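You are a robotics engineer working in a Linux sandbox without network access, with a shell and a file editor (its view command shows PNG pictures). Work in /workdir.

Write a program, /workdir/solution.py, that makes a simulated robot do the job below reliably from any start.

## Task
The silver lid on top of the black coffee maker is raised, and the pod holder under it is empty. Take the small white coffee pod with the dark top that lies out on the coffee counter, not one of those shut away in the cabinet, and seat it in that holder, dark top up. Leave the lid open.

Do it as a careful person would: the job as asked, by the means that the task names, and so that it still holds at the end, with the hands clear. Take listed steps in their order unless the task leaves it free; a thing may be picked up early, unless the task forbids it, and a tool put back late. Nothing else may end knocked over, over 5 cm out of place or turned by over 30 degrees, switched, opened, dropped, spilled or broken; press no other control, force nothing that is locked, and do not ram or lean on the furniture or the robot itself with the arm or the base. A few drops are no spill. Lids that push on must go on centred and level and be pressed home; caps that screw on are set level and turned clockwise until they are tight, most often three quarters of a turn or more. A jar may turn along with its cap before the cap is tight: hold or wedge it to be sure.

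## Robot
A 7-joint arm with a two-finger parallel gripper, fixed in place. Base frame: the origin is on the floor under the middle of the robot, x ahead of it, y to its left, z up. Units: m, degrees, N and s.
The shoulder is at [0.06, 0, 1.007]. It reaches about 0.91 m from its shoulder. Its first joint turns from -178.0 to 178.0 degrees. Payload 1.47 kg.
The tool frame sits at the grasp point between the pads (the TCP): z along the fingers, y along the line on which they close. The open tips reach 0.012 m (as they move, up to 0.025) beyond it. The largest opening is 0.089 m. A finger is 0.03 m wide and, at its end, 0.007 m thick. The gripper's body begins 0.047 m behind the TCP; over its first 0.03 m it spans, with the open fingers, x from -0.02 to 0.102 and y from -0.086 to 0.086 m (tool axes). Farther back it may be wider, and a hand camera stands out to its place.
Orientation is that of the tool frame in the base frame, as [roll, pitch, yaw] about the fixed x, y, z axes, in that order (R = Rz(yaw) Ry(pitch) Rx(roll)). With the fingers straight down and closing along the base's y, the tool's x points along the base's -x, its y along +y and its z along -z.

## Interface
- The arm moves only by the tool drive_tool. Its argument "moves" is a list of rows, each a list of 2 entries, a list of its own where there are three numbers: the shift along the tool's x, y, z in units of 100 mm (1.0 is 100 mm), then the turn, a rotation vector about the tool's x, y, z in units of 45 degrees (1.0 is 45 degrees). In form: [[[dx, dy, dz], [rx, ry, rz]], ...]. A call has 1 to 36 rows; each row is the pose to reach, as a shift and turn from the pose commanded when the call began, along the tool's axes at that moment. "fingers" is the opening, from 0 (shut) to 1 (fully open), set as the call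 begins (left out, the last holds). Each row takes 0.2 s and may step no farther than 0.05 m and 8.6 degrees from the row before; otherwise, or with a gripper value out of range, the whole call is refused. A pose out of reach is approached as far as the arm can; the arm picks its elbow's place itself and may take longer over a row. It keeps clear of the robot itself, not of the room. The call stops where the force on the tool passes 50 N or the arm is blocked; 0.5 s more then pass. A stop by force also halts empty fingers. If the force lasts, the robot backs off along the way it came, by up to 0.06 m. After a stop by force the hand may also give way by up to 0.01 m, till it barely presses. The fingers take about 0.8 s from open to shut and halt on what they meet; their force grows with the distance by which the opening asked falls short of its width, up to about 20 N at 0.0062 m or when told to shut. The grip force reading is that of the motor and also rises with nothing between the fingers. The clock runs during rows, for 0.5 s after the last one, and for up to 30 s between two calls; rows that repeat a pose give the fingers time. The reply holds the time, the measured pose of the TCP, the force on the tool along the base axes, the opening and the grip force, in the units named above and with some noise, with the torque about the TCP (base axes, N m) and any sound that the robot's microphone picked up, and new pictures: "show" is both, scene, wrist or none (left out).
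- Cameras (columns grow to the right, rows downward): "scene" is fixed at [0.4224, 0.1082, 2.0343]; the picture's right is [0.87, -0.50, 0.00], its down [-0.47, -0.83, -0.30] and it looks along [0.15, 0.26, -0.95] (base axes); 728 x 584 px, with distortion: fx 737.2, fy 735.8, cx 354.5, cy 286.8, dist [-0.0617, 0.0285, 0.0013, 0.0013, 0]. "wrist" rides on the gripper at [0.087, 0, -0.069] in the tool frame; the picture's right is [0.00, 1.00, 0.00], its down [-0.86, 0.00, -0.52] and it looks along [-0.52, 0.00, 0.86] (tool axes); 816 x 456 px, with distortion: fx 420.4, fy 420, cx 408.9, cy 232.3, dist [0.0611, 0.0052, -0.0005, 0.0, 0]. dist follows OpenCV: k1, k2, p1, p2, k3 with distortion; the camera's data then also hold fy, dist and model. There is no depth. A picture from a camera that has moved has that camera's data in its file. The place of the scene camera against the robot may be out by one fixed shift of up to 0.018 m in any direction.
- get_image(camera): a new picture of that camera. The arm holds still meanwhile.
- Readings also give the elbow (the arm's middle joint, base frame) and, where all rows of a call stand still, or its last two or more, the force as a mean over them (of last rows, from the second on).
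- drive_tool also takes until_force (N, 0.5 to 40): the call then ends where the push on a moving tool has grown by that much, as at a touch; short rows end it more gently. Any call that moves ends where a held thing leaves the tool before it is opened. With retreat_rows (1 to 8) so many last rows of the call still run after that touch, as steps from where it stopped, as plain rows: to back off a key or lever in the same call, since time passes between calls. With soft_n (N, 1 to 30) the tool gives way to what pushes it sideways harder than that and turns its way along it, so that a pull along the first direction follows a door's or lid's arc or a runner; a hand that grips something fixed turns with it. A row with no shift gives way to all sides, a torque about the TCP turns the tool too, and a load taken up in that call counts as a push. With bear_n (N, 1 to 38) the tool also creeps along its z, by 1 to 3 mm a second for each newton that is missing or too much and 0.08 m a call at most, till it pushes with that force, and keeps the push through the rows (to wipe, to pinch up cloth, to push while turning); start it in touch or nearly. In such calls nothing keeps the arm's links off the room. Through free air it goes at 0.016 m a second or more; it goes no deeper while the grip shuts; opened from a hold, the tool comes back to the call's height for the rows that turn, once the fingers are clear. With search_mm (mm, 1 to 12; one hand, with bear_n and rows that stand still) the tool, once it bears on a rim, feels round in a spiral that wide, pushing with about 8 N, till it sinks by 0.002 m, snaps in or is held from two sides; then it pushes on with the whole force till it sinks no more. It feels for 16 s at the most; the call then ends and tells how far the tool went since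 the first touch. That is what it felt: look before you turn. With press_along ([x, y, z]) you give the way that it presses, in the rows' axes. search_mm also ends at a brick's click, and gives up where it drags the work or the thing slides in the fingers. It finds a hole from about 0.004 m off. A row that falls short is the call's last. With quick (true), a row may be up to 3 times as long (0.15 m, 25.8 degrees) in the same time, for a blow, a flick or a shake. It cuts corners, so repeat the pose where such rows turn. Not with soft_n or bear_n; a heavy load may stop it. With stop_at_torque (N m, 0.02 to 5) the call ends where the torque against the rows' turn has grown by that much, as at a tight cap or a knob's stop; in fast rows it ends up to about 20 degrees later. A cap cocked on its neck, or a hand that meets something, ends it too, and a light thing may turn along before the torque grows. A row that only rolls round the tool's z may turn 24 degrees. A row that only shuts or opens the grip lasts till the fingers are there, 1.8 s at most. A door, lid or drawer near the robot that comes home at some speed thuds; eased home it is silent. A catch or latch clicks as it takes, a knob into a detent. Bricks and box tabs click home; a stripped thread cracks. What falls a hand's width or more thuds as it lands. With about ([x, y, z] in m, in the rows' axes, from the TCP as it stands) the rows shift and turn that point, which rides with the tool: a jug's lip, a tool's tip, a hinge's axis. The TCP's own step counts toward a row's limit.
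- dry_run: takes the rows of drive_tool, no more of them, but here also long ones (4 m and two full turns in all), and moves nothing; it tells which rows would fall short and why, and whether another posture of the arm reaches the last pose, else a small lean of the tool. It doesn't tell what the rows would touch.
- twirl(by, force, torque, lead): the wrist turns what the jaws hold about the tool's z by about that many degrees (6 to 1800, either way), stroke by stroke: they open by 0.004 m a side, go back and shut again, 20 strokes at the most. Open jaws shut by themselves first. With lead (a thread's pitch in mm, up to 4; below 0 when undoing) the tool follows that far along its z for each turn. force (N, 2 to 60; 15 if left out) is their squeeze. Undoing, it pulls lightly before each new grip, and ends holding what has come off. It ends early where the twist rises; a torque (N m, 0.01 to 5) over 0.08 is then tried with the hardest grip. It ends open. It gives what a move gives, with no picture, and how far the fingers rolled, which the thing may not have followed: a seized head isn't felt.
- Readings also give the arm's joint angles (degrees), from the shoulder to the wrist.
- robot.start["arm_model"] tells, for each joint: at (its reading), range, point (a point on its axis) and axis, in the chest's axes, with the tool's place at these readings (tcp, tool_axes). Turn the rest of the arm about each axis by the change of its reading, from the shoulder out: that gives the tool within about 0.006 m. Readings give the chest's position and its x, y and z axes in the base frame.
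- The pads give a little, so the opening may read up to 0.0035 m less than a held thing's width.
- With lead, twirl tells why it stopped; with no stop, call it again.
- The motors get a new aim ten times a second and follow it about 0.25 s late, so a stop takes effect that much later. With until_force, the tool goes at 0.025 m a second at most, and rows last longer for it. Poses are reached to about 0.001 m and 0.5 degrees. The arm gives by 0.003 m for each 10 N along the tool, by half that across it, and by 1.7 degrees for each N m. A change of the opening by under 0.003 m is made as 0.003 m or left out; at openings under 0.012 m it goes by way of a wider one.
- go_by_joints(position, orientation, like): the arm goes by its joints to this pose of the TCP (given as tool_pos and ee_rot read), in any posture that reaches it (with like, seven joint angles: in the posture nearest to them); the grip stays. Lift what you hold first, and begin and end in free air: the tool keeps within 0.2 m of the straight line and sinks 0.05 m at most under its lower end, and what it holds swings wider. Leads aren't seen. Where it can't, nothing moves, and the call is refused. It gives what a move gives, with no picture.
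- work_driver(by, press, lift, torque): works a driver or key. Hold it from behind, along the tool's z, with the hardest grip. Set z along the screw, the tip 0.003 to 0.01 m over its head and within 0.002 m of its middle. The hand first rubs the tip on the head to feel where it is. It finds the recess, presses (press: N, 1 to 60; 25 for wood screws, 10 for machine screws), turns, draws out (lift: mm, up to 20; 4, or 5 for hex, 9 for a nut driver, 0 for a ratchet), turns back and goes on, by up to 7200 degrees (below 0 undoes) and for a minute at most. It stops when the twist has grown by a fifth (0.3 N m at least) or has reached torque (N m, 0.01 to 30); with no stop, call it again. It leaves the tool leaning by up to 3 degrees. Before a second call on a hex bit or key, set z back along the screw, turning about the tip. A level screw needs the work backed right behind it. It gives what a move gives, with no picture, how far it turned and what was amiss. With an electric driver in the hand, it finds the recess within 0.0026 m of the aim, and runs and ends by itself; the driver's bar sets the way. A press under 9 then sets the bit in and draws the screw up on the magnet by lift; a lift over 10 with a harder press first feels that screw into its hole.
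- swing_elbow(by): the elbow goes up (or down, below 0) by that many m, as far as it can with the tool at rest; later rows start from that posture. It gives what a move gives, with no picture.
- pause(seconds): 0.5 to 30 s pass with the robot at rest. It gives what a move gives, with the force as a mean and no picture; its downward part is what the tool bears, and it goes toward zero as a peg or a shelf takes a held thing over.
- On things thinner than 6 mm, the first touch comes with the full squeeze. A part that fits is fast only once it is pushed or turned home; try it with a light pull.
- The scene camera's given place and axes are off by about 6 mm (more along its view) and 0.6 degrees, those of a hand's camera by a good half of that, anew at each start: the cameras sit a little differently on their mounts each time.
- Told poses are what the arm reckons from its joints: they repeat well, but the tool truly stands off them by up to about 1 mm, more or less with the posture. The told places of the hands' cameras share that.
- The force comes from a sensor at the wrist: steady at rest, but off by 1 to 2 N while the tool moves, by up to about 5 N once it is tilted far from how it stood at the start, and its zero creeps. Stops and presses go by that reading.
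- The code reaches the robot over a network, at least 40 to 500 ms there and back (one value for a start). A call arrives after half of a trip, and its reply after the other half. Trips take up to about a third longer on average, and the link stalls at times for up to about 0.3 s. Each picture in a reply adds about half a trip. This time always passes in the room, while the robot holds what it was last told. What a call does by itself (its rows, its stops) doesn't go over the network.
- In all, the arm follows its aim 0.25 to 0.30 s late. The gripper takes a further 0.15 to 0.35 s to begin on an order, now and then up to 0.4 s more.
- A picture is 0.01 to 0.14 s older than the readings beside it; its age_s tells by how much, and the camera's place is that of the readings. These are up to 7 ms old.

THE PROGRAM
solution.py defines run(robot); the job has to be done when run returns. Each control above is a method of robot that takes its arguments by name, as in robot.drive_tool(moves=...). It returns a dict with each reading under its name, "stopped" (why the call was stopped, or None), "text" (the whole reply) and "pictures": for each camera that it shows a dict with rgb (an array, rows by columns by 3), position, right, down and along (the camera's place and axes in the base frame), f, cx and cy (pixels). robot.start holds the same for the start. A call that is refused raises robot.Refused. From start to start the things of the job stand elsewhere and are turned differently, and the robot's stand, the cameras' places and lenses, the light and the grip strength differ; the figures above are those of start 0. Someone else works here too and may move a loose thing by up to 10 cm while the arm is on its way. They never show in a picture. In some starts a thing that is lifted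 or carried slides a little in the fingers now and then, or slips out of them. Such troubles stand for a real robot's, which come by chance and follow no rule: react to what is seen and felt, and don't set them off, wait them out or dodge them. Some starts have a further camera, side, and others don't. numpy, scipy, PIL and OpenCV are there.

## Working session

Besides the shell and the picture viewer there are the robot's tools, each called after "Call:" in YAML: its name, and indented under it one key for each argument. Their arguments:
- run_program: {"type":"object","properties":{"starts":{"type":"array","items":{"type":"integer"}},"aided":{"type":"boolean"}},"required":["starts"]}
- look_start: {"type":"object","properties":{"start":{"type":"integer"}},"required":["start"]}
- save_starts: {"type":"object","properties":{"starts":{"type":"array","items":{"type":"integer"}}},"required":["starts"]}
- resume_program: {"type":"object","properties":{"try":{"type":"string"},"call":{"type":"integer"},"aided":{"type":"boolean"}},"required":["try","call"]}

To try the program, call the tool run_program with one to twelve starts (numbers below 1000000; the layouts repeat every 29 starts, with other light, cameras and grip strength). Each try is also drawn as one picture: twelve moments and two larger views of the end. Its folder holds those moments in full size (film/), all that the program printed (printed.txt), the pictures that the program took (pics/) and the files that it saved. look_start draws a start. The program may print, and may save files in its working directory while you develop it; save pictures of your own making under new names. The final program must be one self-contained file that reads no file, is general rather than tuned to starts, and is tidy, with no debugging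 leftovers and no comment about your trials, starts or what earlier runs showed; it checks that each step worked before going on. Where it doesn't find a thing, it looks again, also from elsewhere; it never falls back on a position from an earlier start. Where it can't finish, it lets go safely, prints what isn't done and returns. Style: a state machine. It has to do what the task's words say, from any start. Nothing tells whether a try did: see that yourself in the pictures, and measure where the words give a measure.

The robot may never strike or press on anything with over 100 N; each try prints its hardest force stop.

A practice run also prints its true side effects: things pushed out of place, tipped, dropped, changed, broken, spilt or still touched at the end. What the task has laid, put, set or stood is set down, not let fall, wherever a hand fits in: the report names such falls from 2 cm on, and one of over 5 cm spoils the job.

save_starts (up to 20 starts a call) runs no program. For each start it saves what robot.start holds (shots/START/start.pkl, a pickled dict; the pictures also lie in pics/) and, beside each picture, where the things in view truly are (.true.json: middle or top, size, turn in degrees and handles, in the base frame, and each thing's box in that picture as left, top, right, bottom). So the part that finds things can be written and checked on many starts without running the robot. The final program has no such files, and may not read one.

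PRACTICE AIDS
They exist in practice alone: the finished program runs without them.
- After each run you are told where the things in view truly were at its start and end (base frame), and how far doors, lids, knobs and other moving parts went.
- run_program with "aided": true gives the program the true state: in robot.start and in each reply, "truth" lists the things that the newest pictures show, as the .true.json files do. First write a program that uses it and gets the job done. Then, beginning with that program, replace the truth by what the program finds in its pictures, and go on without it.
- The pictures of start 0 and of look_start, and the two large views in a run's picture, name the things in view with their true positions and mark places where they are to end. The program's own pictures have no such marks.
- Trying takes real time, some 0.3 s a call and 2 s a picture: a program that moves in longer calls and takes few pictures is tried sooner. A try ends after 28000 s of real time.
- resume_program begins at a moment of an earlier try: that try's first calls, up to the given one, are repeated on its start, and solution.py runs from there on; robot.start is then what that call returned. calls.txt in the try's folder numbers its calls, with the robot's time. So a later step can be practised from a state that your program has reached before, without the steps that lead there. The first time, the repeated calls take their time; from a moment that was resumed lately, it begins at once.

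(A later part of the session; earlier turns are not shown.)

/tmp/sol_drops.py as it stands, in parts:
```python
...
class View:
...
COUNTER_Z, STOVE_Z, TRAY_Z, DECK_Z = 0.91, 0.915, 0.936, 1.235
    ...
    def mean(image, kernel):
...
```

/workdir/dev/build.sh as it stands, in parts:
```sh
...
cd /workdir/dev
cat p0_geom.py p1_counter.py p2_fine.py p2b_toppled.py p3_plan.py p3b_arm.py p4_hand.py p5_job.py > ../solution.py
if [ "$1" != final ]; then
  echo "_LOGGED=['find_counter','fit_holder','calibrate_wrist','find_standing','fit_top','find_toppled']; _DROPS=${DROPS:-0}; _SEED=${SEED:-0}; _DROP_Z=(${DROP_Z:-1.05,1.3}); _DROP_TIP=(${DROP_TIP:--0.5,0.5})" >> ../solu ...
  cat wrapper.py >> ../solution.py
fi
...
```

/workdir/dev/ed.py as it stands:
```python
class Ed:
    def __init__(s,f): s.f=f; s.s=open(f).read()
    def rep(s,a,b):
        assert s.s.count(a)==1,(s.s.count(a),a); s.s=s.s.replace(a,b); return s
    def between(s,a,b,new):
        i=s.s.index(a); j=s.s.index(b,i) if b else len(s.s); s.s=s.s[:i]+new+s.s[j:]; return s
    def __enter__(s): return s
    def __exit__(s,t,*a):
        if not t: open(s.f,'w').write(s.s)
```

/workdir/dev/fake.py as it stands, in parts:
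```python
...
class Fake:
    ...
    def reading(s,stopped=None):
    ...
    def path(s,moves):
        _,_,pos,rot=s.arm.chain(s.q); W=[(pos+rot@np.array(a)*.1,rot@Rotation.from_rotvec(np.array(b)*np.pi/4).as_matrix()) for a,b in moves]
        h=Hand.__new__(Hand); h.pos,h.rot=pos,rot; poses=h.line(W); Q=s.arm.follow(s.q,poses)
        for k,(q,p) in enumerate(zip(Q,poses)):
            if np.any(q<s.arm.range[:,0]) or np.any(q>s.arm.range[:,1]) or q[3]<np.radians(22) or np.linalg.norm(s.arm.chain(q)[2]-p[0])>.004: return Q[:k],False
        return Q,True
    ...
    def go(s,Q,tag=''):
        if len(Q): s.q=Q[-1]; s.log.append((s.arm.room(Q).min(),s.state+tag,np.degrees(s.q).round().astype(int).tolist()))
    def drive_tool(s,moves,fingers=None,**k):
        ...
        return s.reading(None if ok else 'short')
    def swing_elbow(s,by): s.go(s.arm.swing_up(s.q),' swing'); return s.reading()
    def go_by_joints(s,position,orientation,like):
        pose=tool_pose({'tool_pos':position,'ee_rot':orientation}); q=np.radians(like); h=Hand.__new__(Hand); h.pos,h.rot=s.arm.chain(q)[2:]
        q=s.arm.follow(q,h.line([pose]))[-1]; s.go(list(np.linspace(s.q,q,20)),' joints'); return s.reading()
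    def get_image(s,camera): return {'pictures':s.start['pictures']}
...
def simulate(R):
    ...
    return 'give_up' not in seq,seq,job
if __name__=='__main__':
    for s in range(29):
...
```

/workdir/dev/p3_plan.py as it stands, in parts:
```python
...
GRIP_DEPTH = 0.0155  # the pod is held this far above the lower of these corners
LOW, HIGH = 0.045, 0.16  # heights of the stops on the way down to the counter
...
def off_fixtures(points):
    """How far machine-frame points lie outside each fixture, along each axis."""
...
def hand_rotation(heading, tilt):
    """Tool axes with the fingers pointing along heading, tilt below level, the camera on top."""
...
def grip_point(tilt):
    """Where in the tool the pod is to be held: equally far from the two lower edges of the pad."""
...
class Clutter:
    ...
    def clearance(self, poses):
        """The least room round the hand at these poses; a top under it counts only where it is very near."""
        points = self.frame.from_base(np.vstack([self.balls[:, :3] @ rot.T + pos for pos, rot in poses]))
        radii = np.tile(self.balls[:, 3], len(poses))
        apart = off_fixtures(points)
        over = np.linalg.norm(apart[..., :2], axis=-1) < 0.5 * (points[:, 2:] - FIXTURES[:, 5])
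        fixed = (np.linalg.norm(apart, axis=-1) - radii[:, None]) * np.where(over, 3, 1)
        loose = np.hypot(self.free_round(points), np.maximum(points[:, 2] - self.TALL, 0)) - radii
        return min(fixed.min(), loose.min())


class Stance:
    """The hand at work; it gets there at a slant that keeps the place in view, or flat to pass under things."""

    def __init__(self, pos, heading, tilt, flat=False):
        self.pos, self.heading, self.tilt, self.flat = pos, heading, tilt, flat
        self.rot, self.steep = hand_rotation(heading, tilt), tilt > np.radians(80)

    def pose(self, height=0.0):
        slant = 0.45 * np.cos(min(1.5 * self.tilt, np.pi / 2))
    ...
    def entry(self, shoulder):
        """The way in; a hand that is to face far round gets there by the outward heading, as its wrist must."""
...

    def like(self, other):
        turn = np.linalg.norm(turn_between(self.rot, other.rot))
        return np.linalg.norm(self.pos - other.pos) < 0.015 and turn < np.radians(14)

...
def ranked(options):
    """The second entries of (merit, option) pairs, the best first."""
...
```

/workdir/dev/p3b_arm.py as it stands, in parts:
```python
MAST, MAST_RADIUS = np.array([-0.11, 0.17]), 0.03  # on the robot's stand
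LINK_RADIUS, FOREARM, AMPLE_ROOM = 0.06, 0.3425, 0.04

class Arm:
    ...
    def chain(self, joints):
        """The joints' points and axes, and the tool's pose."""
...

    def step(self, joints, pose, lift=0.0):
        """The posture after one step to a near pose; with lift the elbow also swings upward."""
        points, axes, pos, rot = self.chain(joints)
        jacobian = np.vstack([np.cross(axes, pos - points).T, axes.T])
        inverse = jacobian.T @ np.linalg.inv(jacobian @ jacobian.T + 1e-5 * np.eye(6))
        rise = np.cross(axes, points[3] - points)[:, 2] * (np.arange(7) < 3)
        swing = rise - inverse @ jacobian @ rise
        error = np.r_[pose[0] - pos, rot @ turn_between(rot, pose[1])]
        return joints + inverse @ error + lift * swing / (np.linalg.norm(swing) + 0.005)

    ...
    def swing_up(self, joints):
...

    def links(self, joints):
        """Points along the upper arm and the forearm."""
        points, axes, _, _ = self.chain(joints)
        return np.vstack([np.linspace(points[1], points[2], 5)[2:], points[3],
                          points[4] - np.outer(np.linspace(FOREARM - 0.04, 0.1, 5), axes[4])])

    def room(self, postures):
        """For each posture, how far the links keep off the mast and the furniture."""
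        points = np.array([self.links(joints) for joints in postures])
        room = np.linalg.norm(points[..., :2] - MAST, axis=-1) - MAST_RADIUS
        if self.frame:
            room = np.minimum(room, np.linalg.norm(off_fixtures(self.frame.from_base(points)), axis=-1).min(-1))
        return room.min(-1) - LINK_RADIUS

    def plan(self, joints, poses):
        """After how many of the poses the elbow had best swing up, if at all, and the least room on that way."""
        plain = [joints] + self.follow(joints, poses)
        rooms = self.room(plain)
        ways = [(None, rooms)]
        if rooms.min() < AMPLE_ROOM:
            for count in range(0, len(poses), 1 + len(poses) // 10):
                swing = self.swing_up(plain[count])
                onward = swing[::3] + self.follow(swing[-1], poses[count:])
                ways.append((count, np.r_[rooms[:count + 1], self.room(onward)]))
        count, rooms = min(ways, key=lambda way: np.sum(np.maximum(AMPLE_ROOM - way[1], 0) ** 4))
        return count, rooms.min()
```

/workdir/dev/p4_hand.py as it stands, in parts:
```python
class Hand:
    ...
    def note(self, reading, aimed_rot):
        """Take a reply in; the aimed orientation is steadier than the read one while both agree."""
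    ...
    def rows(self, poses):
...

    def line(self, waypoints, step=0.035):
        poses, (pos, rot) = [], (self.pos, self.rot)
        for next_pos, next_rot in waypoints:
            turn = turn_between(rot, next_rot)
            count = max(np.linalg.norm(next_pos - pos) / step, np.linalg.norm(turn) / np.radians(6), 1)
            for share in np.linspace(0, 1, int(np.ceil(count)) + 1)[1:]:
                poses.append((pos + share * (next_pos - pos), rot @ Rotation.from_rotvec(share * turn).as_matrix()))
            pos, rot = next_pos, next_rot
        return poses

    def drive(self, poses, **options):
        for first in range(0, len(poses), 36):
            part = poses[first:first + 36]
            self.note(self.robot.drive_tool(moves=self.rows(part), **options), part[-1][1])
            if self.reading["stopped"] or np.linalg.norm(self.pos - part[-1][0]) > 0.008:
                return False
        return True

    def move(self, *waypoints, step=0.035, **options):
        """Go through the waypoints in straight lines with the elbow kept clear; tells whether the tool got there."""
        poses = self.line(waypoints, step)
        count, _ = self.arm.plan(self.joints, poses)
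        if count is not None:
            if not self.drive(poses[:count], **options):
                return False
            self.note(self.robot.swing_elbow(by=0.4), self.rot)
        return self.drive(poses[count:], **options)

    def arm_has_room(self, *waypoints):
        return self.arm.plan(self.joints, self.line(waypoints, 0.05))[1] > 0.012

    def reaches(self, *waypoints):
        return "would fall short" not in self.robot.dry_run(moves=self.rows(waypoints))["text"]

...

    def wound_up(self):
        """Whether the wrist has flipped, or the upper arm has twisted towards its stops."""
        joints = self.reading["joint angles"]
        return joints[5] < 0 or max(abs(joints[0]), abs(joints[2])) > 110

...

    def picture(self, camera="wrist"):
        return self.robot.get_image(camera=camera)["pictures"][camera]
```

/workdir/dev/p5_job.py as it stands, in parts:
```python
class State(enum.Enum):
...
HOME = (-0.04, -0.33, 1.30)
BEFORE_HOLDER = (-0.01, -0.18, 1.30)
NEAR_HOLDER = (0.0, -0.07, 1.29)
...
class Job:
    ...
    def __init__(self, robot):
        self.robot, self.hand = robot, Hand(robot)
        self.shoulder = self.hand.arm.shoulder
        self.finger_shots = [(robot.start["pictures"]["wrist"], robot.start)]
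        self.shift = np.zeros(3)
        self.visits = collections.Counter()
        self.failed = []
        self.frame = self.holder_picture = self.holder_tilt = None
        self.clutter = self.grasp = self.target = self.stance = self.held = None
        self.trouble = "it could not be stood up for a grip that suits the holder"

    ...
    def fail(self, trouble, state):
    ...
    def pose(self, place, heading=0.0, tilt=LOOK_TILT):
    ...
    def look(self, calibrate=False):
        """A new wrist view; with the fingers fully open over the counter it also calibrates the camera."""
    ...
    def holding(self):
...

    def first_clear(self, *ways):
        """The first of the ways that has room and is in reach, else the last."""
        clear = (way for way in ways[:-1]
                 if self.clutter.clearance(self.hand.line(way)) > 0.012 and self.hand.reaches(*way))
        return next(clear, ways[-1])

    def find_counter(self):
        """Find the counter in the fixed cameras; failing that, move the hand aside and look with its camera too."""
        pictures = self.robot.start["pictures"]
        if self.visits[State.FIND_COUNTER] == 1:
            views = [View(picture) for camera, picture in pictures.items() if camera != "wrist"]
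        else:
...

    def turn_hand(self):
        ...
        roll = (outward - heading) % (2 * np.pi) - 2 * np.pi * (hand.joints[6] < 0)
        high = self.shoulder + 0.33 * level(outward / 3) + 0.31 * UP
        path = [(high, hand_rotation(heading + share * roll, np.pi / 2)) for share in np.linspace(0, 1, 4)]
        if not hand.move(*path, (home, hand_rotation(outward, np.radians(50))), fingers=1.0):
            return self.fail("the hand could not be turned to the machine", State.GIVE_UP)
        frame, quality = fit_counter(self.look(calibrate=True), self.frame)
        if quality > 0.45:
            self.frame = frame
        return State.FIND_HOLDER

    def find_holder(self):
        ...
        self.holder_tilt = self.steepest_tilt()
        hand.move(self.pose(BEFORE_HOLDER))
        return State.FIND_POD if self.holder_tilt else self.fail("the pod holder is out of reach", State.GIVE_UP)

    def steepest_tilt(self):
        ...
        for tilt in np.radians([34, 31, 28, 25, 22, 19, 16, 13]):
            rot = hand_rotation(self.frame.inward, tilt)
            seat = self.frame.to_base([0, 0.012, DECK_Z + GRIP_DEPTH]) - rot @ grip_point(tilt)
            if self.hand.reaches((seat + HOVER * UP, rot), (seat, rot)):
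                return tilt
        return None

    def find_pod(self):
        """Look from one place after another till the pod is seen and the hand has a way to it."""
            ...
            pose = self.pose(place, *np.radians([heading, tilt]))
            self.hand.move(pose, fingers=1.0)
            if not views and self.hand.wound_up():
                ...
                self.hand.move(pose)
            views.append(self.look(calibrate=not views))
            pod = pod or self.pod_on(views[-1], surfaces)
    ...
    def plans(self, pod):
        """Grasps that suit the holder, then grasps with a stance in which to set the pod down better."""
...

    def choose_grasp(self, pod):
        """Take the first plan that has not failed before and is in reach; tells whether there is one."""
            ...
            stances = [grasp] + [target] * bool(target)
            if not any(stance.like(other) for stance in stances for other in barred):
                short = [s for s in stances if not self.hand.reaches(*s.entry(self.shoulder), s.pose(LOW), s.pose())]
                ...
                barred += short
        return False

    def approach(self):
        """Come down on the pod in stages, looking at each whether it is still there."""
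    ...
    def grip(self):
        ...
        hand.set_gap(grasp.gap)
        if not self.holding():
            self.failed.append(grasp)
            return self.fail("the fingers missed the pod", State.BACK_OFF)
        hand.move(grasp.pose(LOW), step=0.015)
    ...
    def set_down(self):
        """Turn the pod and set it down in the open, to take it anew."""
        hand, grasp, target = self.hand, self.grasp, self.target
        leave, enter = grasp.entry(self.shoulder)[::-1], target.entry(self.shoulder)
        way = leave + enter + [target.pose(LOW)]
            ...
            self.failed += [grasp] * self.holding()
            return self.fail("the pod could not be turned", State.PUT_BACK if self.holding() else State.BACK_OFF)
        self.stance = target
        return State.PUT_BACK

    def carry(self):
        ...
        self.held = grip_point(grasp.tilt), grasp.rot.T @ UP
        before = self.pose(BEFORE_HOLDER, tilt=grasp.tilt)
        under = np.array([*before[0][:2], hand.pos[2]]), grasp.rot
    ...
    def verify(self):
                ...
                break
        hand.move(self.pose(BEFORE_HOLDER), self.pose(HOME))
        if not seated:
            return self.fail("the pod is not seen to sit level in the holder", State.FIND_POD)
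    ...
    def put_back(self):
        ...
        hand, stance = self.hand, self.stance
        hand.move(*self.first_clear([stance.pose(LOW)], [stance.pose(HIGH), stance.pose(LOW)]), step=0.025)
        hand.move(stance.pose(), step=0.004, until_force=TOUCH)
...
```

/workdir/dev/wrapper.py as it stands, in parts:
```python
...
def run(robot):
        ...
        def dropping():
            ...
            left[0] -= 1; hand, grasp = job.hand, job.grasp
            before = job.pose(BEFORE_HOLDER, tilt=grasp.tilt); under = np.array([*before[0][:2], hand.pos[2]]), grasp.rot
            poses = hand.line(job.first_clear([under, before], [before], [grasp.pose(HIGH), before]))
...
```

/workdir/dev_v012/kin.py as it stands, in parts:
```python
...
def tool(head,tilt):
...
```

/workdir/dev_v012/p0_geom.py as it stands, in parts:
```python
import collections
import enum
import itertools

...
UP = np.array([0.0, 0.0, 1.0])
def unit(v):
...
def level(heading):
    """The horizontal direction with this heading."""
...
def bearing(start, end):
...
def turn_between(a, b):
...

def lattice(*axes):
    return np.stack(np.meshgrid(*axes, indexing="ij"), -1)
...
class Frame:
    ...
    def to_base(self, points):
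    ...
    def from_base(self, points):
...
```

Call:
run_program:
  starts: [0,9]
  aided: true

```text
start 0: the program ran to its end; ended at 32 s after 15 calls; force stops 0; side effects: none; picture: runs/019_start0/film.png
truly, at the start (base frame, m): coffee pod middle [0.472, 0.158, 0.926], turned -158.0 degrees; pod holder top [0.652, 0.365, 1.2], turned -45.0 degrees; toothpick jar middle [0.311, 0.269, 0.953], turned -45.0 degrees; oven light switch middle [0.436, -0.021, 0.828], slid to -0.0 (shut 0.0, open 0.014); front left burner knob middle [0.486, -0.073, 0.838], turned to 0.0 degrees (shut 0.0, open 200.0); front left burner grate middle [0.656, -0.006, 0.932], turned -45.0 degrees
truly, at the end (base frame, m): coffee pod middle [0.472, 0.158, 0.926], turned -158.0 degrees; pod holder top [0.652, 0.365, 1.2], turned -45.0 degrees; toothpick jar middle [0.311, 0.269, 0.953], turned -45.0 degrees; coffee stop key middle [0.496, 0.411, 1.239], slid to -0.0 (shut 0.0, open 0.003); front left burner grate middle [0.656, -0.006, 0.932], turned -45.0 degrees; cup key middle [0.475, 0.432, 1.239], slid to -0.0 (shut 0.0, open 0.003); filter drawer middle [0.531, 0.457, 1.177], slid to 0.0 (shut 0.0, open 0.125); pot key middle [0.454, 0.454, 1.239], slid to -0.0 (shut 0.0, open 0.003); tall mug middle [0.226, 0.38, 0.974], turned -107.0 degrees; coffee carafe middle [0.538, 0.462, 1.011], turned 55.0 degrees; mug middle [0.341, 0.447, 0.961], turned -70.0 degrees; drying mat middle [0.286, 0.428, 0.911], turned -50.0 degrees; coffee maker middle [0.636, 0.46, 1.086], turned -45.0 degrees; back left burner grate middle [0.815, 0.153, 0.932], turned -45.0 degrees; pod lid middle [0.691, 0.412, 1.323], turned to 85.0 degrees (shut 0.0, open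 85.0); water tank middle [0.77, 0.431, 1.102], turned -45.0 degrees
truly, parts that move: oven light switch slides from 0 (shut) to 14 (open) mm: -0 at the start, -0 to -0 on the way, -0 at the end; front left burner knob turns from 0 (shut) to 200 (open) degrees: 0 at the start, 0 to 0 on the way, 0 at the end; coffee stop key slides from 0 (shut) to 3 (open) mm: -0 at the start, -0 to -0 on the way, -0 at the end; cup key slides from 0 (shut) to 3 (open) mm: -0 at the start, -0 to -0 on the way, -0 at the end; pot key slides from 0 (shut) to 3 (open) mm: -0 at the start, -0 to -0 on the way, -0 at the end; filter drawer slides from 0 (shut) to 125 (open) mm: 0 at the start, 0 to 0 on the way, 0 at the end; pod lid turns from 0 (shut) to 85 (open) degrees: 85 at the start, 85 to 85 on the way, 85 at the end; oven timer dial turns from 0 (shut) to 270 (open) degrees: 0 at the start, 0 to 0 on the way, 0 at the end
home [-17, -46, 17, 113, 28, 75, -22]
hv [0, -26, 15, 113, 56, 40, -55] -> [0, -26, 15, 113, 56, 40, -55] model [19, -25, 1, 114, 45, 34, -49] dz 0.002 1.0s [ 0.      0.0001 -0.0002] None False
near [2, -6, 26, 102, 50, 23, -52] -> [2, -6, 25, 102, 50, 23, -53] model [19, -6, 10, 103, 47, 22, -51] dz 0.000 1.0s [-0.0002 -0.0005 -0.0004] None False
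pv [1, -8, -29, 110, 47, 104, -116] -> [1, -8, -29, 110, 47, 104, -116] model [-21, -7, -8, 110, 49, 106, -118] dz 0.001 1.0s [ 0.0001  0.0002 -0.0011] None False
high [-3, -52, 8, 157, 69, 44, -81] -> [-3, -52, 8, 157, 69, 44, -81] model [7, -52, 2, 158, 63, 37, -77] dz 0.002 1.0s [-0.0002 -0.0001  0.    ] None False
steep [-23, -19, 36, 110, 12, 84, -34] -> [-1, -15, 19, 110, 6, 82, -28] model [21, -14, 0, 110, 1, 82, -23] dz 0.001 1.3s [ 0.     -0.0004 -0.0007] None False

start 9: the program ran to its end; ended at 29 s after 13 calls; force stops 0; side effects: none; picture: runs/019_start9/film.png
truly, at the start (base frame, m): coffee pod middle [0.489, 0.141, 0.926], turned 26.0 degrees; toothpick jar middle [0.346, 0.233, 0.953], turned -45.0 degrees; oven light switch middle [0.471, -0.056, 0.828], slid to -0.0 (shut 0.0, open 0.014); front left burner knob middle [0.521, -0.108, 0.838], turned to 0.0 degrees (shut 0.0, open 200.0)
truly, at the end (base frame, m): coffee pod middle [0.489, 0.141, 0.926], turned 26.0 degrees; toothpick jar middle [0.346, 0.233, 0.953], turned -45.0 degrees; coffee stop key middle [0.531, 0.376, 1.239], slid to -0.0 (shut 0.0, open 0.003); front left burner grate middle [0.692, -0.041, 0.932], turned -45.0 degrees; oven light switch middle [0.471, -0.056, 0.828], slid to -0.0 (shut 0.0, open 0.014); cup key middle [0.51, 0.397, 1.239], slid to -0.0 (shut 0.0, open 0.003); filter drawer middle [0.566, 0.422, 1.177], slid to 0.0 (shut 0.0, open 0.125); pot key middle [0.489, 0.418, 1.239], slid to -0.0 (shut 0.0, open 0.003); tall mug middle [0.261, 0.345, 0.974], turned -107.0 degrees; mug middle [0.376, 0.412, 0.961], turned -70.0 degrees; coffee carafe middle [0.574, 0.427, 1.011], turned 55.0 degrees; drying mat middle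 [0.322, 0.392, 0.911], turned -50.0 degrees; back left burner grate middle [0.851, 0.118, 0.932], turned -45.0 degrees; coffee maker middle [0.671, 0.425, 1.086], turned -45.0 degrees; pod lid middle [0.726, 0.377, 1.323], turned to 85.0 degrees (shut 0.0, open 85.0); water tank middle [0.805, 0.395, 1.102], turned -45.0 degrees
truly, parts that move: oven light switch slides from 0 (shut) to 14 (open) mm: -0 at the start, -0 to -0 on the way, -0 at the end; front left burner knob turns from 0 (shut) to 200 (open) degrees: 0 at the start, 0 to 0 on the way, 0 at the end; coffee stop key slides from 0 (shut) to 3 (open) mm: -0 at the start, -0 to -0 on the way, -0 at the end; cup key slides from 0 (shut) to 3 (open) mm: -0 at the start, -0 to -0 on the way, -0 at the end; pot key slides from 0 (shut) to 3 (open) mm: -0 at the start, -0 to -0 on the way, -0 at the end; filter drawer slides from 0 (shut) to 125 (open) mm: 0 at the start, 0 to 0 on the way, 0 at the end; pod lid turns from 0 (shut) to 85 (open) degrees: 85 at the start, 85 to 85 on the way, 85 at the end; back left burner knob turns from 0 (shut) to 200 (open) degrees: 0 at the start, 0 to 0 on the way, 0 at the end
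home [45, -40, -13, 111, -17, 68, 13]
hv [76, -35, -44, 114, -4, 26, -21] -> [49, -25, -26, 112, 29, 30, -44] model [12, -21, 1, 110, 52, 39, -58] dz 0.007 1.5s [-0.0002  0.0003 -0.0011] None False
near [59, -2, -36, 98, 49, 26, -56] -> [59, -2, -36, 98, 49, 26, -56] model [56, -2, -32, 98, 49, 26, -56] dz -0.000 0.9s [-0.0003  0.0002  0.0004] None False
pv [74, -40, -80, 102, 18, 88, -93] -> [76, -11, -100, 100, 41, 102, -112] model [104, -4, -134, 99, 47, 107, -117] dz 0.004 1.3s [ 0.0005 -0.0004  0.0005] None False
high [99, 58, -140, 143, 91, 106, -103] -> [105, 54, -142, 143, 88, 101, -102] model [166, 37, -179, 145, 66, 60, -95] dz 0.060 1.0s [0.0001 0.0002 0.    ] None False
steep [99, 57, -130, 117, 62, 101, -80] -> [158, 26, -157, 122, 27, 70, -54] model [187, 23, -180, 123, 16, 66, -45] dz 0.005 1.8s [ 0.0002 -0.001  -0.0002] None False
```

```bash
cd /workdir/dev && python3 - <<'E'
from ed import Ed
with Ed('p3b_arm.py') as e:
    e.rep("LINK_RADIUS, FOREARM, AMPLE_ROOM = 0.06, 0.3425, 0.04","LINK_RADIUS, FOREARM = 0.06, 0.3425")
    e.between("    def step(","    def links",'''    def jacobian(self, joints):
        points, axes, pos, rot = self.chain(joints)
        return np.vstack([np.cross(axes, pos - points).T, axes.T]), pos, rot

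    def follow(self, joints, poses):
        """The postures at poses that lie near one another."""
        postures = []
        for aim_pos, aim_rot in poses:
            for _ in range(2):
                jacobian, pos, rot = self.jacobian(joints)
                error = np.r_[aim_pos - pos, rot @ turn_between(rot, aim_rot)]
                joints = joints + jacobian.T @ np.linalg.solve(jacobian @ jacobian.T + 1e-4 * np.eye(6), error)
            postures.append(joints)
        return postures

    def swings(self, joints, count=14, step=0.25):
        """Runs of postures that take the elbow ever farther round, either way, with the tool at rest."""
        jacobian, *pose = self.jacobian(joints)
        free = np.linalg.svd(jacobian)[2][-1]
        for way in (step * free, -step * free):
            swing = [joints]
            for _ in range(count):
                swing = swing + self.follow(swing[-1] + way, [pose])
                way = step * unit(swing[-1] - swing[-2])
                yield swing[1:]

''')
    e.between("    def room(",None,'''    def room(self, postures):
        """How far the links keep off the mast and the furniture."""
        points = np.vstack([self.links(joints) for joints in postures])
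        to_mast = np.linalg.norm(points[:, :2] - MAST, axis=1) - MAST_RADIUS
        to_fixtures = np.linalg.norm(off_fixtures(self.frame.from_base(points)), axis=-1)
        return min(to_mast.min(), to_fixtures.min()) - LINK_RADIUS

    def plan(self, joints, poses):
        """The swing of the elbow, maybe none, after which a way is easiest, and the room that the arm then has."""
        options = []
        for swing in [[], *self.swings(joints)]:
            postures = np.array(swing + self.follow([joints, *swing][-1], poses))
            room = self.room(postures)
            to_stops = min((postures - self.range[:, 0]).min(), (self.range[:, 1] - postures).min())
            travel = np.linalg.norm(np.diff([joints, *postures], axis=0), axis=1).sum()
            twist = np.mean(postures[len(swing):, 2] ** 2)
            ease = 0.1 * min(to_stops, 0.3) - 0.002 * travel - 0.015 * twist - 0.003 * bool(swing)
            options.append((min(room, 0.05) + ease, (swing, room)))
        return ranked(options)[0]
''')
with Ed('p4_hand.py') as e:
    e.between("    def drive(","    def reaches",'''    def move(self, *waypoints, step=0.035, **options):
        """Go through the waypoints in straight lines; tells whether nothing stopped the tool."""
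        poses = self.line(waypoints, step)
        for first in range(0, len(poses), 36):
            part = poses[first:first + 36]
            self.note(self.robot.drive_tool(moves=self.rows(part), **options), part[-1][1])
            if self.reading["stopped"] or np.linalg.norm(self.pos - part[-1][0]) > 0.008:
                return False
        return True

''')
    e.between("    def wound_up","    def picture",'''    def take_posture(self, joints):
        """Go over to the posture nearest to this one that has the tool where it is; only in free air."""
        with contextlib.suppress(self.robot.Refused):
            place = {"position": self.reading["tool_pos"], "orientation": self.reading["ee_rot"]}
            self.note(self.robot.go_by_joints(**place, like=np.degrees(joints).tolist()), self.rot)

    def prepare(self, *waypoints):
        """Swing the elbow, in short stages, to suit the way ahead; tells whether the arm has room on that way."""
        swing, room = self.arm.plan(self.joints, self.line(waypoints, 0.05))
        if room < 0.01:
            return False
        for joints in swing[::-3][::-1]:
            self.take_posture(joints)
        return True

''')
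with Ed('p0_geom.py') as e: e.rep("import collections\n","import collections\nimport contextlib\n")
with Ed('p5_job.py') as e:
    e.between('''        high = self.shoulder''','''            return self.fail("the hand could not be turned''','''        high = self.shoulder + 0.33 * level(outward / 3) + 0.31 * UP
        way = [(high, hand_rotation(heading + share * roll, np.pi / 2)) for share in np.linspace(0, 1, 4)]
        way.append((home, hand_rotation(outward, np.radians(50))))
        hand.move(way[0], fingers=1.0)
        hand.prepare(*way, self.pose(BEFORE_HOLDER), self.pose(NEAR_HOLDER))
        if not hand.move(*way):
''')
    e.between('''            self.hand.move(pose, fingers=1.0)''','''            views.append(self.look(''','''            if not views:
                self.straighten_wrist(pose)
            self.hand.prepare(pose)
            self.hand.move(pose, fingers=1.0)
''')
    e.rep('''    def find_pod(self):''','''    def straighten_wrist(self, pose):
        """Turn the forearm over if the wrist would be bent backwards at a pose."""
        hand, outward = self.hand, bearing(self.shoulder, self.frame.to_base(HOME))
        if hand.arm.follow(hand.joints, hand.line([pose]))[-1][5] < 0:
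            home = self.pose(HOME, outward - self.frame.inward, np.radians(30))
            hand.prepare(home)
            hand.move(home)
            hand.take_posture([outward, *np.radians([-20, 0, 110, 0, 50, 0])])

    def find_pod(self):''')
    e.between('''            if not any(stance.like(other)''','''        return False

    def approach''','''            if any(stance.like(other) for stance in stances for other in barred):
                continue
            way = [pose for stance in stances for pose in stance.visit(self.shoulder)]
            if not self.hand.prepare(*way, *[self.pose(NEAR_HOLDER, tilt=grasp.tilt)] * (not target)):
                barred.append(stances[-1])
                continue
            short = [s for s in stances if not self.hand.reaches(*s.entry(self.shoulder), s.pose(LOW), s.pose())]
            if not short:
                self.grasp, self.stance, self.target = grasp, grasp, target
                return True
            barred += short
''')
    e.rep('''        hand.move(self.pose(BEFORE_HOLDER), self.pose(HOME))
''','''        hand.move(self.pose(BEFORE_HOLDER))
''')
with Ed('p3_plan.py') as e:
    e.rep('''    def like(self''','''    def visit(self, shoulder):
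        """The way in and out again."""
        way = self.entry(shoulder)
        return way + [self.pose()] + way[::-1]

    def like(self''')
with Ed('fake.py') as e:
    e.rep("s.arm.room(Q).min()","s.arm.room(Q)")
    e.rep("    def swing_elbow(s,by): s.go(s.arm.swing_up(s.q),' swing'); return s.reading()\n","")
    e.rep("q=s.arm.follow(q,h.line([pose]))[-1]; s.go(list(np.linspace(s.q,q,20)),' joints'); return s.reading()",
          "q=s.arm.follow(q,h.line([pose])+[pose]*3)[-1]; Q=list(np.linspace(s.q,q,11)); s.dev=max(getattr(s,'dev',0),max(np.linalg.norm(s.arm.chain(x)[2]-pose[0]) for x in Q)); s.go(Q,' joints'); return s.reading()")
    e.rep("poses=h.line(W); Q=s.arm.follow(s.q,poses)","poses=[p for p in h.line(W) for _ in (0,1)]; Q=s.arm.follow(s.q,poses); Q,poses=Q[1::2],poses[1::2]")
    e.between("if __name__",None,'''def nominal(s):
    R=Fake(s); t=time.process_time(); first=R.arm.room([R.q]); ok,seq,job=simulate(R); m=min(R.log[1:])
    return (s,ok,seq.count('set_down'),'first %.0f %.0f'%(first*1000,R.log[0][0]*1000),'min %.0f'%(m[0]*1000),m[1],dict(collections.Counter(l[1] for l in R.log if ' ' in l[1])),'q3',min(l[2][2] for l in R.log),max(l[2][2] for l in R.log),'dev %.0f'%(1000*getattr(R,'dev',0)),'%.1fs'%(time.process_time()-t))
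if __name__=='__main__':
    from multiprocessing import Pool
    with Pool(2) as p:
        for r in p.map(nominal,range(29)): print(*r)
''')
E
export OMP_NUM_THREADS=1 OPENBLAS_NUM_THREADS=1; python3 fake.py
```

```text
0 True 0 first 6 19 min 6 verify {'turn_hand joints': 3, 'find_pod SHORT': 1, 'find_pod joints': 5} q3 3 62 dev 10 1.1s
1 True 0 first 174 155 min 108 turn_hand {} q3 -25 12 dev 0 0.9s
2 False 0 first -3 8 min 70 turn_hand joints {'turn_hand joints': 3, 'turn_hand SHORT': 1} q3 22 56 dev 9 0.6s
3 True 0 first 189 161 min 125 approach {'turn_hand joints': 4, 'find_pod joints': 6} q3 -72 -1 dev 11 1.0s
4 True 0 first 176 155 min 86 verify {'find_pod joints': 2} q3 -57 14 dev 1 1.0s
5 False 0 first 45 51 min 74 turn_hand joints {'turn_hand joints': 3, 'turn_hand SHORT': 1} q3 3 55 dev 6 0.6s
6 True 0 first 171 154 min 92 find_pod joints {'find_pod joints': 3} q3 -35 31 dev 5 1.0s
7 True 0 first 54 63 min 12 carry {'turn_hand joints': 2, 'find_pod joints': 5} q3 16 82 dev 6 1.4s
8 True 0 first 181 156 min 77 turn_hand {} q3 -26 16 dev 0 0.9s
9 True 0 first 190 163 min 104 find_holder {'turn_hand joints': 4, 'find_pod joints': 6} q3 -90 -14 dev 12 1.0s
10 True 0 first 48 53 min 22 verify {'turn_hand joints': 3, 'find_pod joints': 5} q3 15 93 dev 6 1.4s
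11 True 0 first 18 31 min -10 verify {'turn_hand joints': 2, 'find_pod joints': 5, 'find_pod SHORT': 1} q3 14 82 dev 10 1.3s
12 True 0 first 59 66 min 11 grip {'turn_hand joints': 2, 'find_pod joints': 2} q3 16 79 dev 6 1.5s
13 True 0 first 188 161 min 64 verify {'turn_hand joints': 1, 'find_pod joints': 4} q3 -67 36 dev 6 1.0s
14 False 0 first 5 13 min 70 turn_hand joints {'turn_hand joints': 3, 'turn_hand SHORT': 1} q3 22 56 dev 9 0.6s
15 True 0 first 55 64 min -0 carry {'turn_hand joints': 2, 'find_pod joints': 1} q3 16 79 dev 6 1.1s
16 True 0 first 163 152 min 96 find_pod {'find_pod joints': 3} q3 -43 22 dev 5 1.1s
17 True 0 first 182 169 min 67 find_pod joints {'find_pod joints': 3} q3 -54 29 dev 5 1.0s
18 True 0 first 188 160 min 113 find_pod {'find_pod joints': 4} q3 -51 22 dev 4 1.0s
19 True 0 first 188 162 min 125 insert {'turn_hand joints': 4, 'find_pod joints': 4} q3 -85 -23 dev 13 1.1s
20 True 0 first 5 18 min 2 verify {'turn_hand joints': 2, 'find_pod SHORT': 1, 'find_pod joints': 5} q3 3 65 dev 10 1.1s
21 True 0 first 2 16 min 17 carry {'turn_hand joints': 2, 'find_pod SHORT': 1, 'find_pod joints': 5} q3 2 141 dev 10 1.1s
22 True 0 first 163 152 min 82 verify {'find_pod joints': 3} q3 -43 36 dev 5 1.0s
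23 True 0 first 188 161 min 70 approach {'find_pod joints': 3} q3 -60 15 dev 3 1.0s
24 True 0 first 177 157 min 73 find_pod joints {'find_pod joints': 3} q3 -76 28 dev 5 1.0s
25 True 0 first 178 156 min 90 approach {} q3 -26 13 dev 0 0.9s
26 True 0 first 187 161 min 126 insert {'turn_hand joints': 4, 'find_pod joints': 4} q3 -83 -26 dev 10 1.0s
27 True 0 first 9 20 min -2 verify {'turn_hand joints': 2, 'find_pod SHORT': 1, 'find_pod joints': 5} q3 3 68 dev 10 1.6s
28 True 0 first 19 32 min -26 verify {'turn_hand joints': 2, 'find_pod joints': 5, 'find_pod SHORT': 1} q3 14 95 dev 11 1.3s
```

```bash
cd /workdir/dev && python3 - <<'E'
from ed import Ed
with Ed('p5_job.py') as e:
    e.between('''        way = [(high, hand_rotation(heading + share''','''            return self.fail("the hand could not be turned''','''        rolled = hand.move(*[(high, hand_rotation(heading + share * roll, np.pi / 2)) for share in np.linspace(0, 1, 4)],
                           fingers=1.0)
        pose = home, hand_rotation(outward, np.radians(50))
        hand.prepare(pose, self.pose(BEFORE_HOLDER), self.pose(NEAR_HOLDER))
        if not (rolled and hand.move(pose)):
''')
E
export OMP_NUM_THREADS=1 OPENBLAS_NUM_THREADS=1; python3 fake.py | grep -v "first 1[0-9][0-9]"; python3 - <<'E'
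from fake import *
for s in (28,):
    R=Fake(s); simulate(R)
    for l in R.log: print(s,round(l[0]*1000),*l[1:])
E
```

```text
0 True 0 first 6 19 min 60 turn_hand {'turn_hand joints': 2, 'find_pod joints': 1} q3 -21 45 dev 6 0.7s
2 True 0 first -3 8 min 74 turn_hand {'turn_hand joints': 2} q3 -37 45 dev 3 0.8s
5 True 0 first 45 51 min 82 approach {'turn_hand joints': 2} q3 -18 45 dev 3 0.8s
7 True 0 first 54 63 min 91 turn_hand {'turn_hand joints': 2} q3 -29 49 dev 2 0.8s
10 True 0 first 48 53 min 96 turn_hand {'turn_hand joints': 2, 'find_pod joints': 1} q3 -61 45 dev 2 0.8s
11 True 0 first 18 31 min 75 verify {'turn_hand joints': 2, 'find_pod joints': 1} q3 -16 48 dev 5 0.7s
12 False 0 first 59 66 min 67 carry {'turn_hand joints': 2, 'find_pod joints': 2, 'insert SHORT': 1} q3 -125 49 dev 2 0.9s
14 True 0 first 5 13 min 75 turn_hand {'turn_hand joints': 2, 'find_pod joints': 1} q3 -69 45 dev 5 0.8s
15 True 0 first 55 64 min 91 turn_hand {'turn_hand joints': 2} q3 -30 48 dev 2 0.8s
20 True 0 first 5 18 min 56 verify {'turn_hand joints': 2, 'find_pod joints': 2} q3 -19 48 dev 6 0.7s
21 True 0 first 2 16 min 46 verify {'turn_hand joints': 2, 'find_pod joints': 2} q3 -19 48 dev 6 0.8s
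27 True 0 first 9 20 min 47 verify {'turn_hand joints': 2, 'find_pod joints': 2} q3 -18 49 dev 6 0.8s
28 True 0 first 19 32 min 83 turn_hand {'turn_hand joints': 2} q3 -50 49 dev 2 0.8s
28 32 turn_hand [-56, -12, 49, 61, 11, 126, -6]
28 92 turn_hand [-52, -11, 46, 62, 10, 126, -28]
28 94 turn_hand joints [-29, -8, 31, 62, 5, 125, -24]
28 111 turn_hand joints [4, -7, 4, 62, 1, 125, -19]
28 83 turn_hand [8, -34, 12, 109, 13, 65, -10]
28 91 find_holder [26, -17, -1, 109, 41, 28, -46]
28 139 find_holder [29, 4, 2, 93, 41, 21, -45]
28 139 find_holder [27, -17, 0, 113, 44, 24, -49]
28 142 find_pod [31, -7, -50, 108, 48, 98, -111]
28 144 approach [36, -12, -7, 128, 53, 15, -62]
28 149 approach [43, 4, -12, 123, 100, 11, -107]
28 151 approach [43, 11, -13, 120, 114, 14, -121]
28 153 grip [43, 11, -13, 120, 114, 14, -121]
28 153 grip [43, 11, -13, 120, 114, 14, -121]
28 151 grip [43, 4, -12, 123, 100, 11, -107]
28 140 carry [28, -13, -2, 103, 25, 39, -32]
28 141 insert [30, 22, -1, 62, 20, 42, -23]
28 170 insert [30, 22, -1, 62, 20, 42, -23]
28 168 insert [30, 20, 0, 69, 21, 37, -25]
28 168 insert [30, 20, 0, 69, 21, 37, -25]
28 169 insert [30, 22, -1, 62, 20, 42, -23]
28 156 verify [26, 6, 4, 87, 36, 23, -40]
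28 135 verify [25, -17, 3, 113, 46, 24, -49]
```

```bash
cd /workdir/dev && export OMP_NUM_THREADS=1 OPENBLAS_NUM_THREADS=1; python3 - <<'E'
from fake import *
for s in (12,):
    R=Fake(s); ok,seq,job=simulate(R); print(np.round(R.F.from_base(job.grasp.pod.centre),3),np.degrees([job.grasp.heading-R.F.inward,job.grasp.tilt,job.holder_tilt]))
    for l in R.log[5:22]: print(s,round(l[0]*1000),*l[1:])
E
python3 fake.py | grep "first 1[0-9][0-9]"
```

```text
1 True 0 first 174 152 min 108 turn_hand {} q3 -18 12 dev 0 0.7s
3 True 0 first 189 152 min 71 approach {'turn_hand joints': 1, 'find_pod joints': 2} q3 -31 33 dev 5 0.8s
4 True 0 first 176 152 min 86 verify {'find_pod joints': 2} q3 -57 14 dev 1 0.8s
6 True 0 first 171 149 min 92 find_pod joints {'find_pod joints': 3} q3 -36 31 dev 5 0.8s
8 True 0 first 181 154 min 77 turn_hand {} q3 -20 16 dev 0 0.7s
9 True 0 first 190 152 min 50 approach {'turn_hand joints': 2, 'find_pod joints': 2} q3 -32 36 dev 5 0.8s
13 True 0 first 188 152 min 38 verify {'find_pod joints': 4} q3 -63 47 dev 6 0.7s
16 True 0 first 163 146 min 96 find_pod {'find_pod joints': 3} q3 -43 22 dev 5 0.9s
17 True 0 first 182 156 min 66 find_pod joints {'find_pod joints': 3} q3 -53 29 dev 5 0.8s
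18 True 0 first 188 152 min 119 turn_hand {'turn_hand joints': 1} q3 -45 7 dev 2 0.7s
19 True 0 first 188 152 min 72 approach {'turn_hand joints': 2, 'find_pod joints': 3} q3 -65 20 dev 4 0.8s
22 True 0 first 163 146 min 82 verify {'find_pod joints': 3} q3 -43 36 dev 5 0.7s
23 True 0 first 188 152 min 122 turn_hand {'turn_hand joints': 1} q3 -39 5 dev 3 0.7s
24 True 0 first 177 150 min 61 turn_hand {'turn_hand joints': 2, 'find_pod joints': 1} q3 -28 24 dev 5 0.8s
25 True 0 first 178 153 min 90 approach {} q3 -20 13 dev 0 0.7s
26 True 0 first 187 151 min 65 approach {'turn_hand joints': 2, 'find_pod joints': 2} q3 -31 28 dev 4 0.8sAttributeError: 'numpy.float64' object has no attribute 'degrees'

The above exception was the direct cause of the following exception:

Traceback (most recent call last):
  File "<stdin>", line 3, in <module>
TypeError: loop of ufunc does not support argument 0 of type numpy.float64 which has no callable degrees method
```

```bash
cd /workdir/dev && export OMP_NUM_THREADS=1 OPENBLAS_NUM_THREADS=1; python3 - <<'E'
from fake import *
for s in (12,):
    R=Fake(s); ok,seq,job=simulate(R); print(np.round(R.F.from_base(job.grasp.pod.centre),3),np.degrees([job.grasp.heading-R.F.inward,job.grasp.tilt]),job.holder_tilt,job.trouble,seq)
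    for l in R.log[5:26]: print(s,round(l[0]*1000),*l[1:])
E
```

```text
[ 0.059 -0.295  0.926] [-24.43002806  31.        ] None the pod holder is out of reach ['find_counter', 'turn_hand', 'find_holder', 'find_pod', 'approach', 'grip', 'carry', 'insert', 'put_back', 'back_off', 'find_holder', 'give_up']
12 105 find_holder [22, -8, 4, 100, 41, 27, -44]
12 145 find_holder [26, 14, 7, 81, 33, 21, -38]
12 138 find_holder [22, -8, 7, 104, 44, 22, -47]
12 130 find_pod [12, 0, -29, 103, 54, 96, -110]
12 151 find_pod joints [33, 0, -50, 103, 54, 96, -110]
12 150 find_pod joints [63, 1, -80, 103, 54, 97, -111]
12 101 approach [12, -32, 13, 151, 34, 2, -27]
12 110 approach [55, -10, -29, 155, 17, -27, -17]
12 148 approach [58, 3, -39, 154, -3, -35, 4]
12 148 grip [58, 3, -39, 154, -3, -35, 4]
12 148 grip [58, 3, -39, 154, -3, -35, 4]
12 151 grip [58, -10, -31, 155, 18, -27, -18]
12 67 carry [137, 13, -118, 95, 47, 41, -43]
12 121 insert [171, -27, -124, 68, -18, 37, -5]
12 1000 insert SHORT [171, -27, -124, 68, -18, 37, -5]
12 152 insert [97, -14, -62, 97, 2, 32, -17]
12 120 put_back [1, -9, 16, 156, -9, -26, 9]
12 123 put_back [0, 2, 21, 154, 1, -35, -2]
12 155 back_off [0, 2, 21, 154, 1, -35, -2]
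12 109 back_off [27, -32, -11, 152, -27, 1, 21]
12 148 find_holder [128, -8, -97, 89, 23, 26, -34]
```

```bash
cd /workdir/dev && python3 - <<'E'
from ed import Ed
with Ed('p0_geom.py') as e:
    e.rep('''def lattice(''','''def line(start, waypoints, step=0.035):
    """Poses in short steps along straight lines from a pose through the waypoints."""
    poses, (pos, rot) = [], start
    for next_pos, next_rot in waypoints:
        turn = turn_between(rot, next_rot)
        count = max(np.linalg.norm(next_pos - pos) / step, np.linalg.norm(turn) / np.radians(6), 1)
        for share in np.linspace(0, 1, int(np.ceil(count)) + 1)[1:]:
            poses.append((pos + share * (next_pos - pos), rot @ Rotation.from_rotvec(share * turn).as_matrix()))
        pos, rot = next_pos, next_rot
    return poses


def lattice(''')
with Ed('p3_plan.py') as e:
    e.between("    def visit(","    def like(","")
    e.rep('''class Stance:''','''@@''')
    e.rep('''        return min(fixed.min(), loose.min())


@@''','''        return min(fixed.min(), loose.min())

    def clear_ways(self, start, *ways):
        """Those of the ways from a pose that have room; the last one counts as clear."""
        return [way for way in ways[:-1] if self.clearance(line(start, way)) > 0.012] + [ways[-1]]


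class Stance:''')
with Ed('p3b_arm.py') as e:
    e.between("    def plan(",None,'''    def plan(self, joints, poses):
        """The swing of the elbow, maybe an empty one, after which a way is easiest; None if the arm can't go it."""
        options, least_room = [], min(0.01, self.room([joints]) - 0.003)
        for swing in [[], *self.swings(joints)]:
            onward = np.array(self.follow([joints, *swing][-1], poses))
            postures = np.array([joints, *swing, *onward])
            room = self.room(postures)
            to_stops = min((postures[1:] - self.range[:, 0]).min(), (self.range[:, 1] - postures[1:]).min())
            lag = max(np.linalg.norm(self.chain(posture)[2] - pos) for posture, (pos, _) in zip(onward, poses))
            if room > least_room and to_stops > 0 and lag < 0.005:
                travel = np.linalg.norm(np.diff(postures, axis=0), axis=1).sum() + 2 * bool(swing)
                twist = np.mean(onward[:, 2] ** 2)
                options.append((min(room, 0.05) + 0.1 * min(to_stops, 0.3) - 0.002 * travel - 0.015 * twist, swing))
        return ranked(options)[0] if options else None
''')
with Ed('p4_hand.py') as e:
    e.between("    def line(","    def move(",'''    def line(self, waypoints, step=0.035):
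        return line((self.pos, self.rot), waypoints, step)

''')
    e.between("    def prepare","    def picture",'''    def plan(self, *waypoints):
        return self.arm.plan(self.joints, self.line(waypoints, 0.05))

    def prepare(self, *waypoints):
        """Swing the elbow, in short stages, to suit the way ahead; tells whether the arm can go that way."""
        swing = self.plan(*waypoints)
        for joints in (swing or [])[::-3][::-1]:
            self.take_posture(joints)
        return swing is not None

''')
with Ed('p5_job.py') as e:
    e.between("    def first_clear","    def find_counter",'''    def seat(self, tilt):
        """Roughly where the hand is when it seats the pod, and a little beyond."""
        rot = hand_rotation(self.frame.inward, tilt)
        return self.frame.to_base([0, 0.012, DECK_Z + GRIP_DEPTH]) - rot @ grip_point(tilt), rot

''')
    e.rep('''            rot = hand_rotation(self.frame.inward, tilt)
            seat = self.frame.to_base([0, 0.012, DECK_Z + GRIP_DEPTH]) - rot @ grip_point(tilt)
''','''            seat, rot = self.seat(tilt)
''')
    e.rep('''            self.hand.prepare(pose)
''','''            if not self.hand.prepare(pose):
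                continue
''')
    e.between("    def choose_grasp","    def approach",'''    def ways_on(self, grasp, target):
        """Ways, the lowest first, that take the lifted pod before the holder or over where it is to be set down."""
        lifted = grasp.pose(LOW)
        if target:
            leave, enter, end = grasp.entry(self.shoulder)[::-1], target.entry(self.shoulder), target.pose(LOW)
            turns = [(lifted[0], rot) for _, rot in leave[1:] + enter[:-1]]
            return self.clutter.clear_ways(lifted, turns + [end], leave + enter + [end])
        end = self.pose(BEFORE_HOLDER, tilt=grasp.tilt)
        under = np.array([*end[0][:2], lifted[0][2]]), grasp.rot
        return self.clutter.clear_ways(lifted, [under, end], [end], [grasp.pose(HIGH), end])

    def choose_grasp(self, pod):
        """Take the first plan that has not failed before and that the arm can go; tells whether there is one."""
        hand, barred = self.hand, list(self.failed)
        for grasp, target in self.plans(pod):
            if any(stance.like(other) for stance in (grasp, target or grasp) for other in barred):
                continue
            way_in = grasp.entry(self.shoulder) + [grasp.pose(), grasp.pose(LOW)]
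            for way_on in self.ways_on(grasp, target):
                whole = way_in + way_on + [target.pose() if target else self.pose(NEAR_HOLDER, tilt=grasp.tilt)]
                if hand.prepare(*whole) and hand.reaches(*whole):
                    self.grasp, self.stance, self.target, self.way_on = grasp, grasp, target, way_on
                    return True
            barred.append(target if target and hand.plan(*way_in) is not None and hand.reaches(*way_in) else grasp)
        return False

''')
    e.rep("self.clutter = self.grasp = self.target = self.stance = self.held = None","self.clutter = self.grasp = self.target = self.way_on = self.stance = self.held = None")
    e.between('''        hand, grasp, target = self.hand, self.grasp, self.target
        leave''','''            return self.fail("the pod could not be turned"''','''        if not self.hand.move(*self.way_on, step=0.02):
            self.failed += [self.target] * self.holding()
''')
    e.rep("        self.stance = target\n","        self.stance = self.target\n")
    e.between('''        before = self.pose(BEFORE_HOLDER, tilt=grasp.tilt)''','''        if not self.holding():
            return self.fail("the pod slipped out of the fingers", State.BACK_OFF)
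        held = arrived''','''        arrived = hand.move(*self.way_on)
        if arrived:
            hand.prepare(self.seat(grasp.tilt))
''')
    e.rep('''hand.move(*self.first_clear([stance.pose(LOW)], [stance.pose(HIGH), stance.pose(LOW)]), step=0.025)''',
          '''ways = self.clutter.clear_ways((hand.pos, hand.rot), [stance.pose(LOW)], [stance.pose(HIGH), stance.pose(LOW)])
        hand.move(*ways[0], step=0.025)''')
with Ed('wrapper.py') as e:
    e.between("            before = job.pose(BEFORE","            z = rng","            poses = hand.line(job.way_on)\n")
E
export OMP_NUM_THREADS=1 OPENBLAS_NUM_THREADS=1; python3 fake.py | sed 's/ joints//g; s/first //; s/True/T/'
```

```text
0 T 0 6 19 min 60 turn_hand {'turn_hand': 2, 'find_pod': 1} q3 -56 45 dev 4 1.0s
1 T 0 174 152 min 108 turn_hand {} q3 -18 12 dev 0 1.0s
2 T 0 -3 8 min 74 turn_hand {'turn_hand': 2} q3 -37 45 dev 3 1.1s
3 T 0 189 152 min 71 approach {'turn_hand': 1, 'find_pod': 2} q3 -31 33 dev 5 1.0s
4 T 0 176 152 min 75 verify {'find_pod': 2} q3 -67 14 dev 2 1.0s
5 T 0 45 51 min 82 approach {'turn_hand': 2} q3 -18 45 dev 3 1.0s
6 T 0 171 149 min 92 find_pod {'find_pod': 3} q3 -36 31 dev 5 1.0s
7 T 0 54 63 min 91 turn_hand {'turn_hand': 2} q3 -29 49 dev 2 1.0s
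8 T 0 181 154 min 77 turn_hand {} q3 -20 16 dev 0 0.9s
9 T 0 190 152 min 50 approach {'turn_hand': 2, 'find_pod': 2} q3 -32 36 dev 5 1.0s
10 T 0 48 53 min 96 turn_hand {'turn_hand': 2} q3 -37 45 dev 2 2.0s
11 T 0 18 31 min 84 turn_hand {'turn_hand': 2} q3 -51 48 dev 2 1.0s
12 T 0 59 66 min 92 turn_hand {'turn_hand': 2, 'find_pod': 2} q3 -80 49 dev 2 1.4s
13 T 0 188 152 min 50 find_pod {'find_pod': 4, 'carry': 1} q3 -63 26 dev 6 1.0s
14 T 0 5 13 min 75 turn_hand {'turn_hand': 2} q3 -38 45 dev 3 2.2s
15 T 0 55 64 min 91 turn_hand {'turn_hand': 2} q3 -30 48 dev 2 1.0s
16 T 0 163 146 min 96 find_pod {'find_pod': 3} q3 -43 22 dev 5 1.1s
17 T 0 182 156 min 66 find_pod {'find_pod': 3} q3 -53 29 dev 5 1.0s
18 T 0 188 152 min 119 turn_hand {'turn_hand': 1} q3 -45 7 dev 2 1.0s
19 T 0 188 152 min 74 approach {'turn_hand': 2, 'find_pod': 1} q3 -68 16 dev 3 1.0s
20 T 0 5 18 min 59 find_pod {'turn_hand': 2, 'find_pod': 2, 'carry': 1} q3 -19 48 dev 6 1.0s
21 T 0 2 16 min 60 find_pod {'turn_hand': 2, 'find_pod': 2, 'carry': 1} q3 -19 48 dev 6 1.0s
22 T 0 163 146 min 82 verify {'find_pod': 3} q3 -43 36 dev 5 1.0s
23 T 0 188 152 min 122 turn_hand {'turn_hand': 1} q3 -39 5 dev 3 1.0s
24 T 0 177 150 min 61 turn_hand {'turn_hand': 2, 'find_pod': 1} q3 -28 24 dev 5 1.0s
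25 T 0 178 153 min 90 approach {} q3 -20 13 dev 0 0.9s
26 T 0 187 151 min 87 turn_hand {'turn_hand': 2} q3 -45 10 dev 2 1.0s
27 T 0 9 20 min 54 approach {'turn_hand': 2, 'find_pod': 2, 'carry': 1} q3 -18 49 dev 6 1.0s
28 T 0 19 32 min 83 turn_hand {'turn_hand': 2} q3 -50 49 dev 2 1.0s
```

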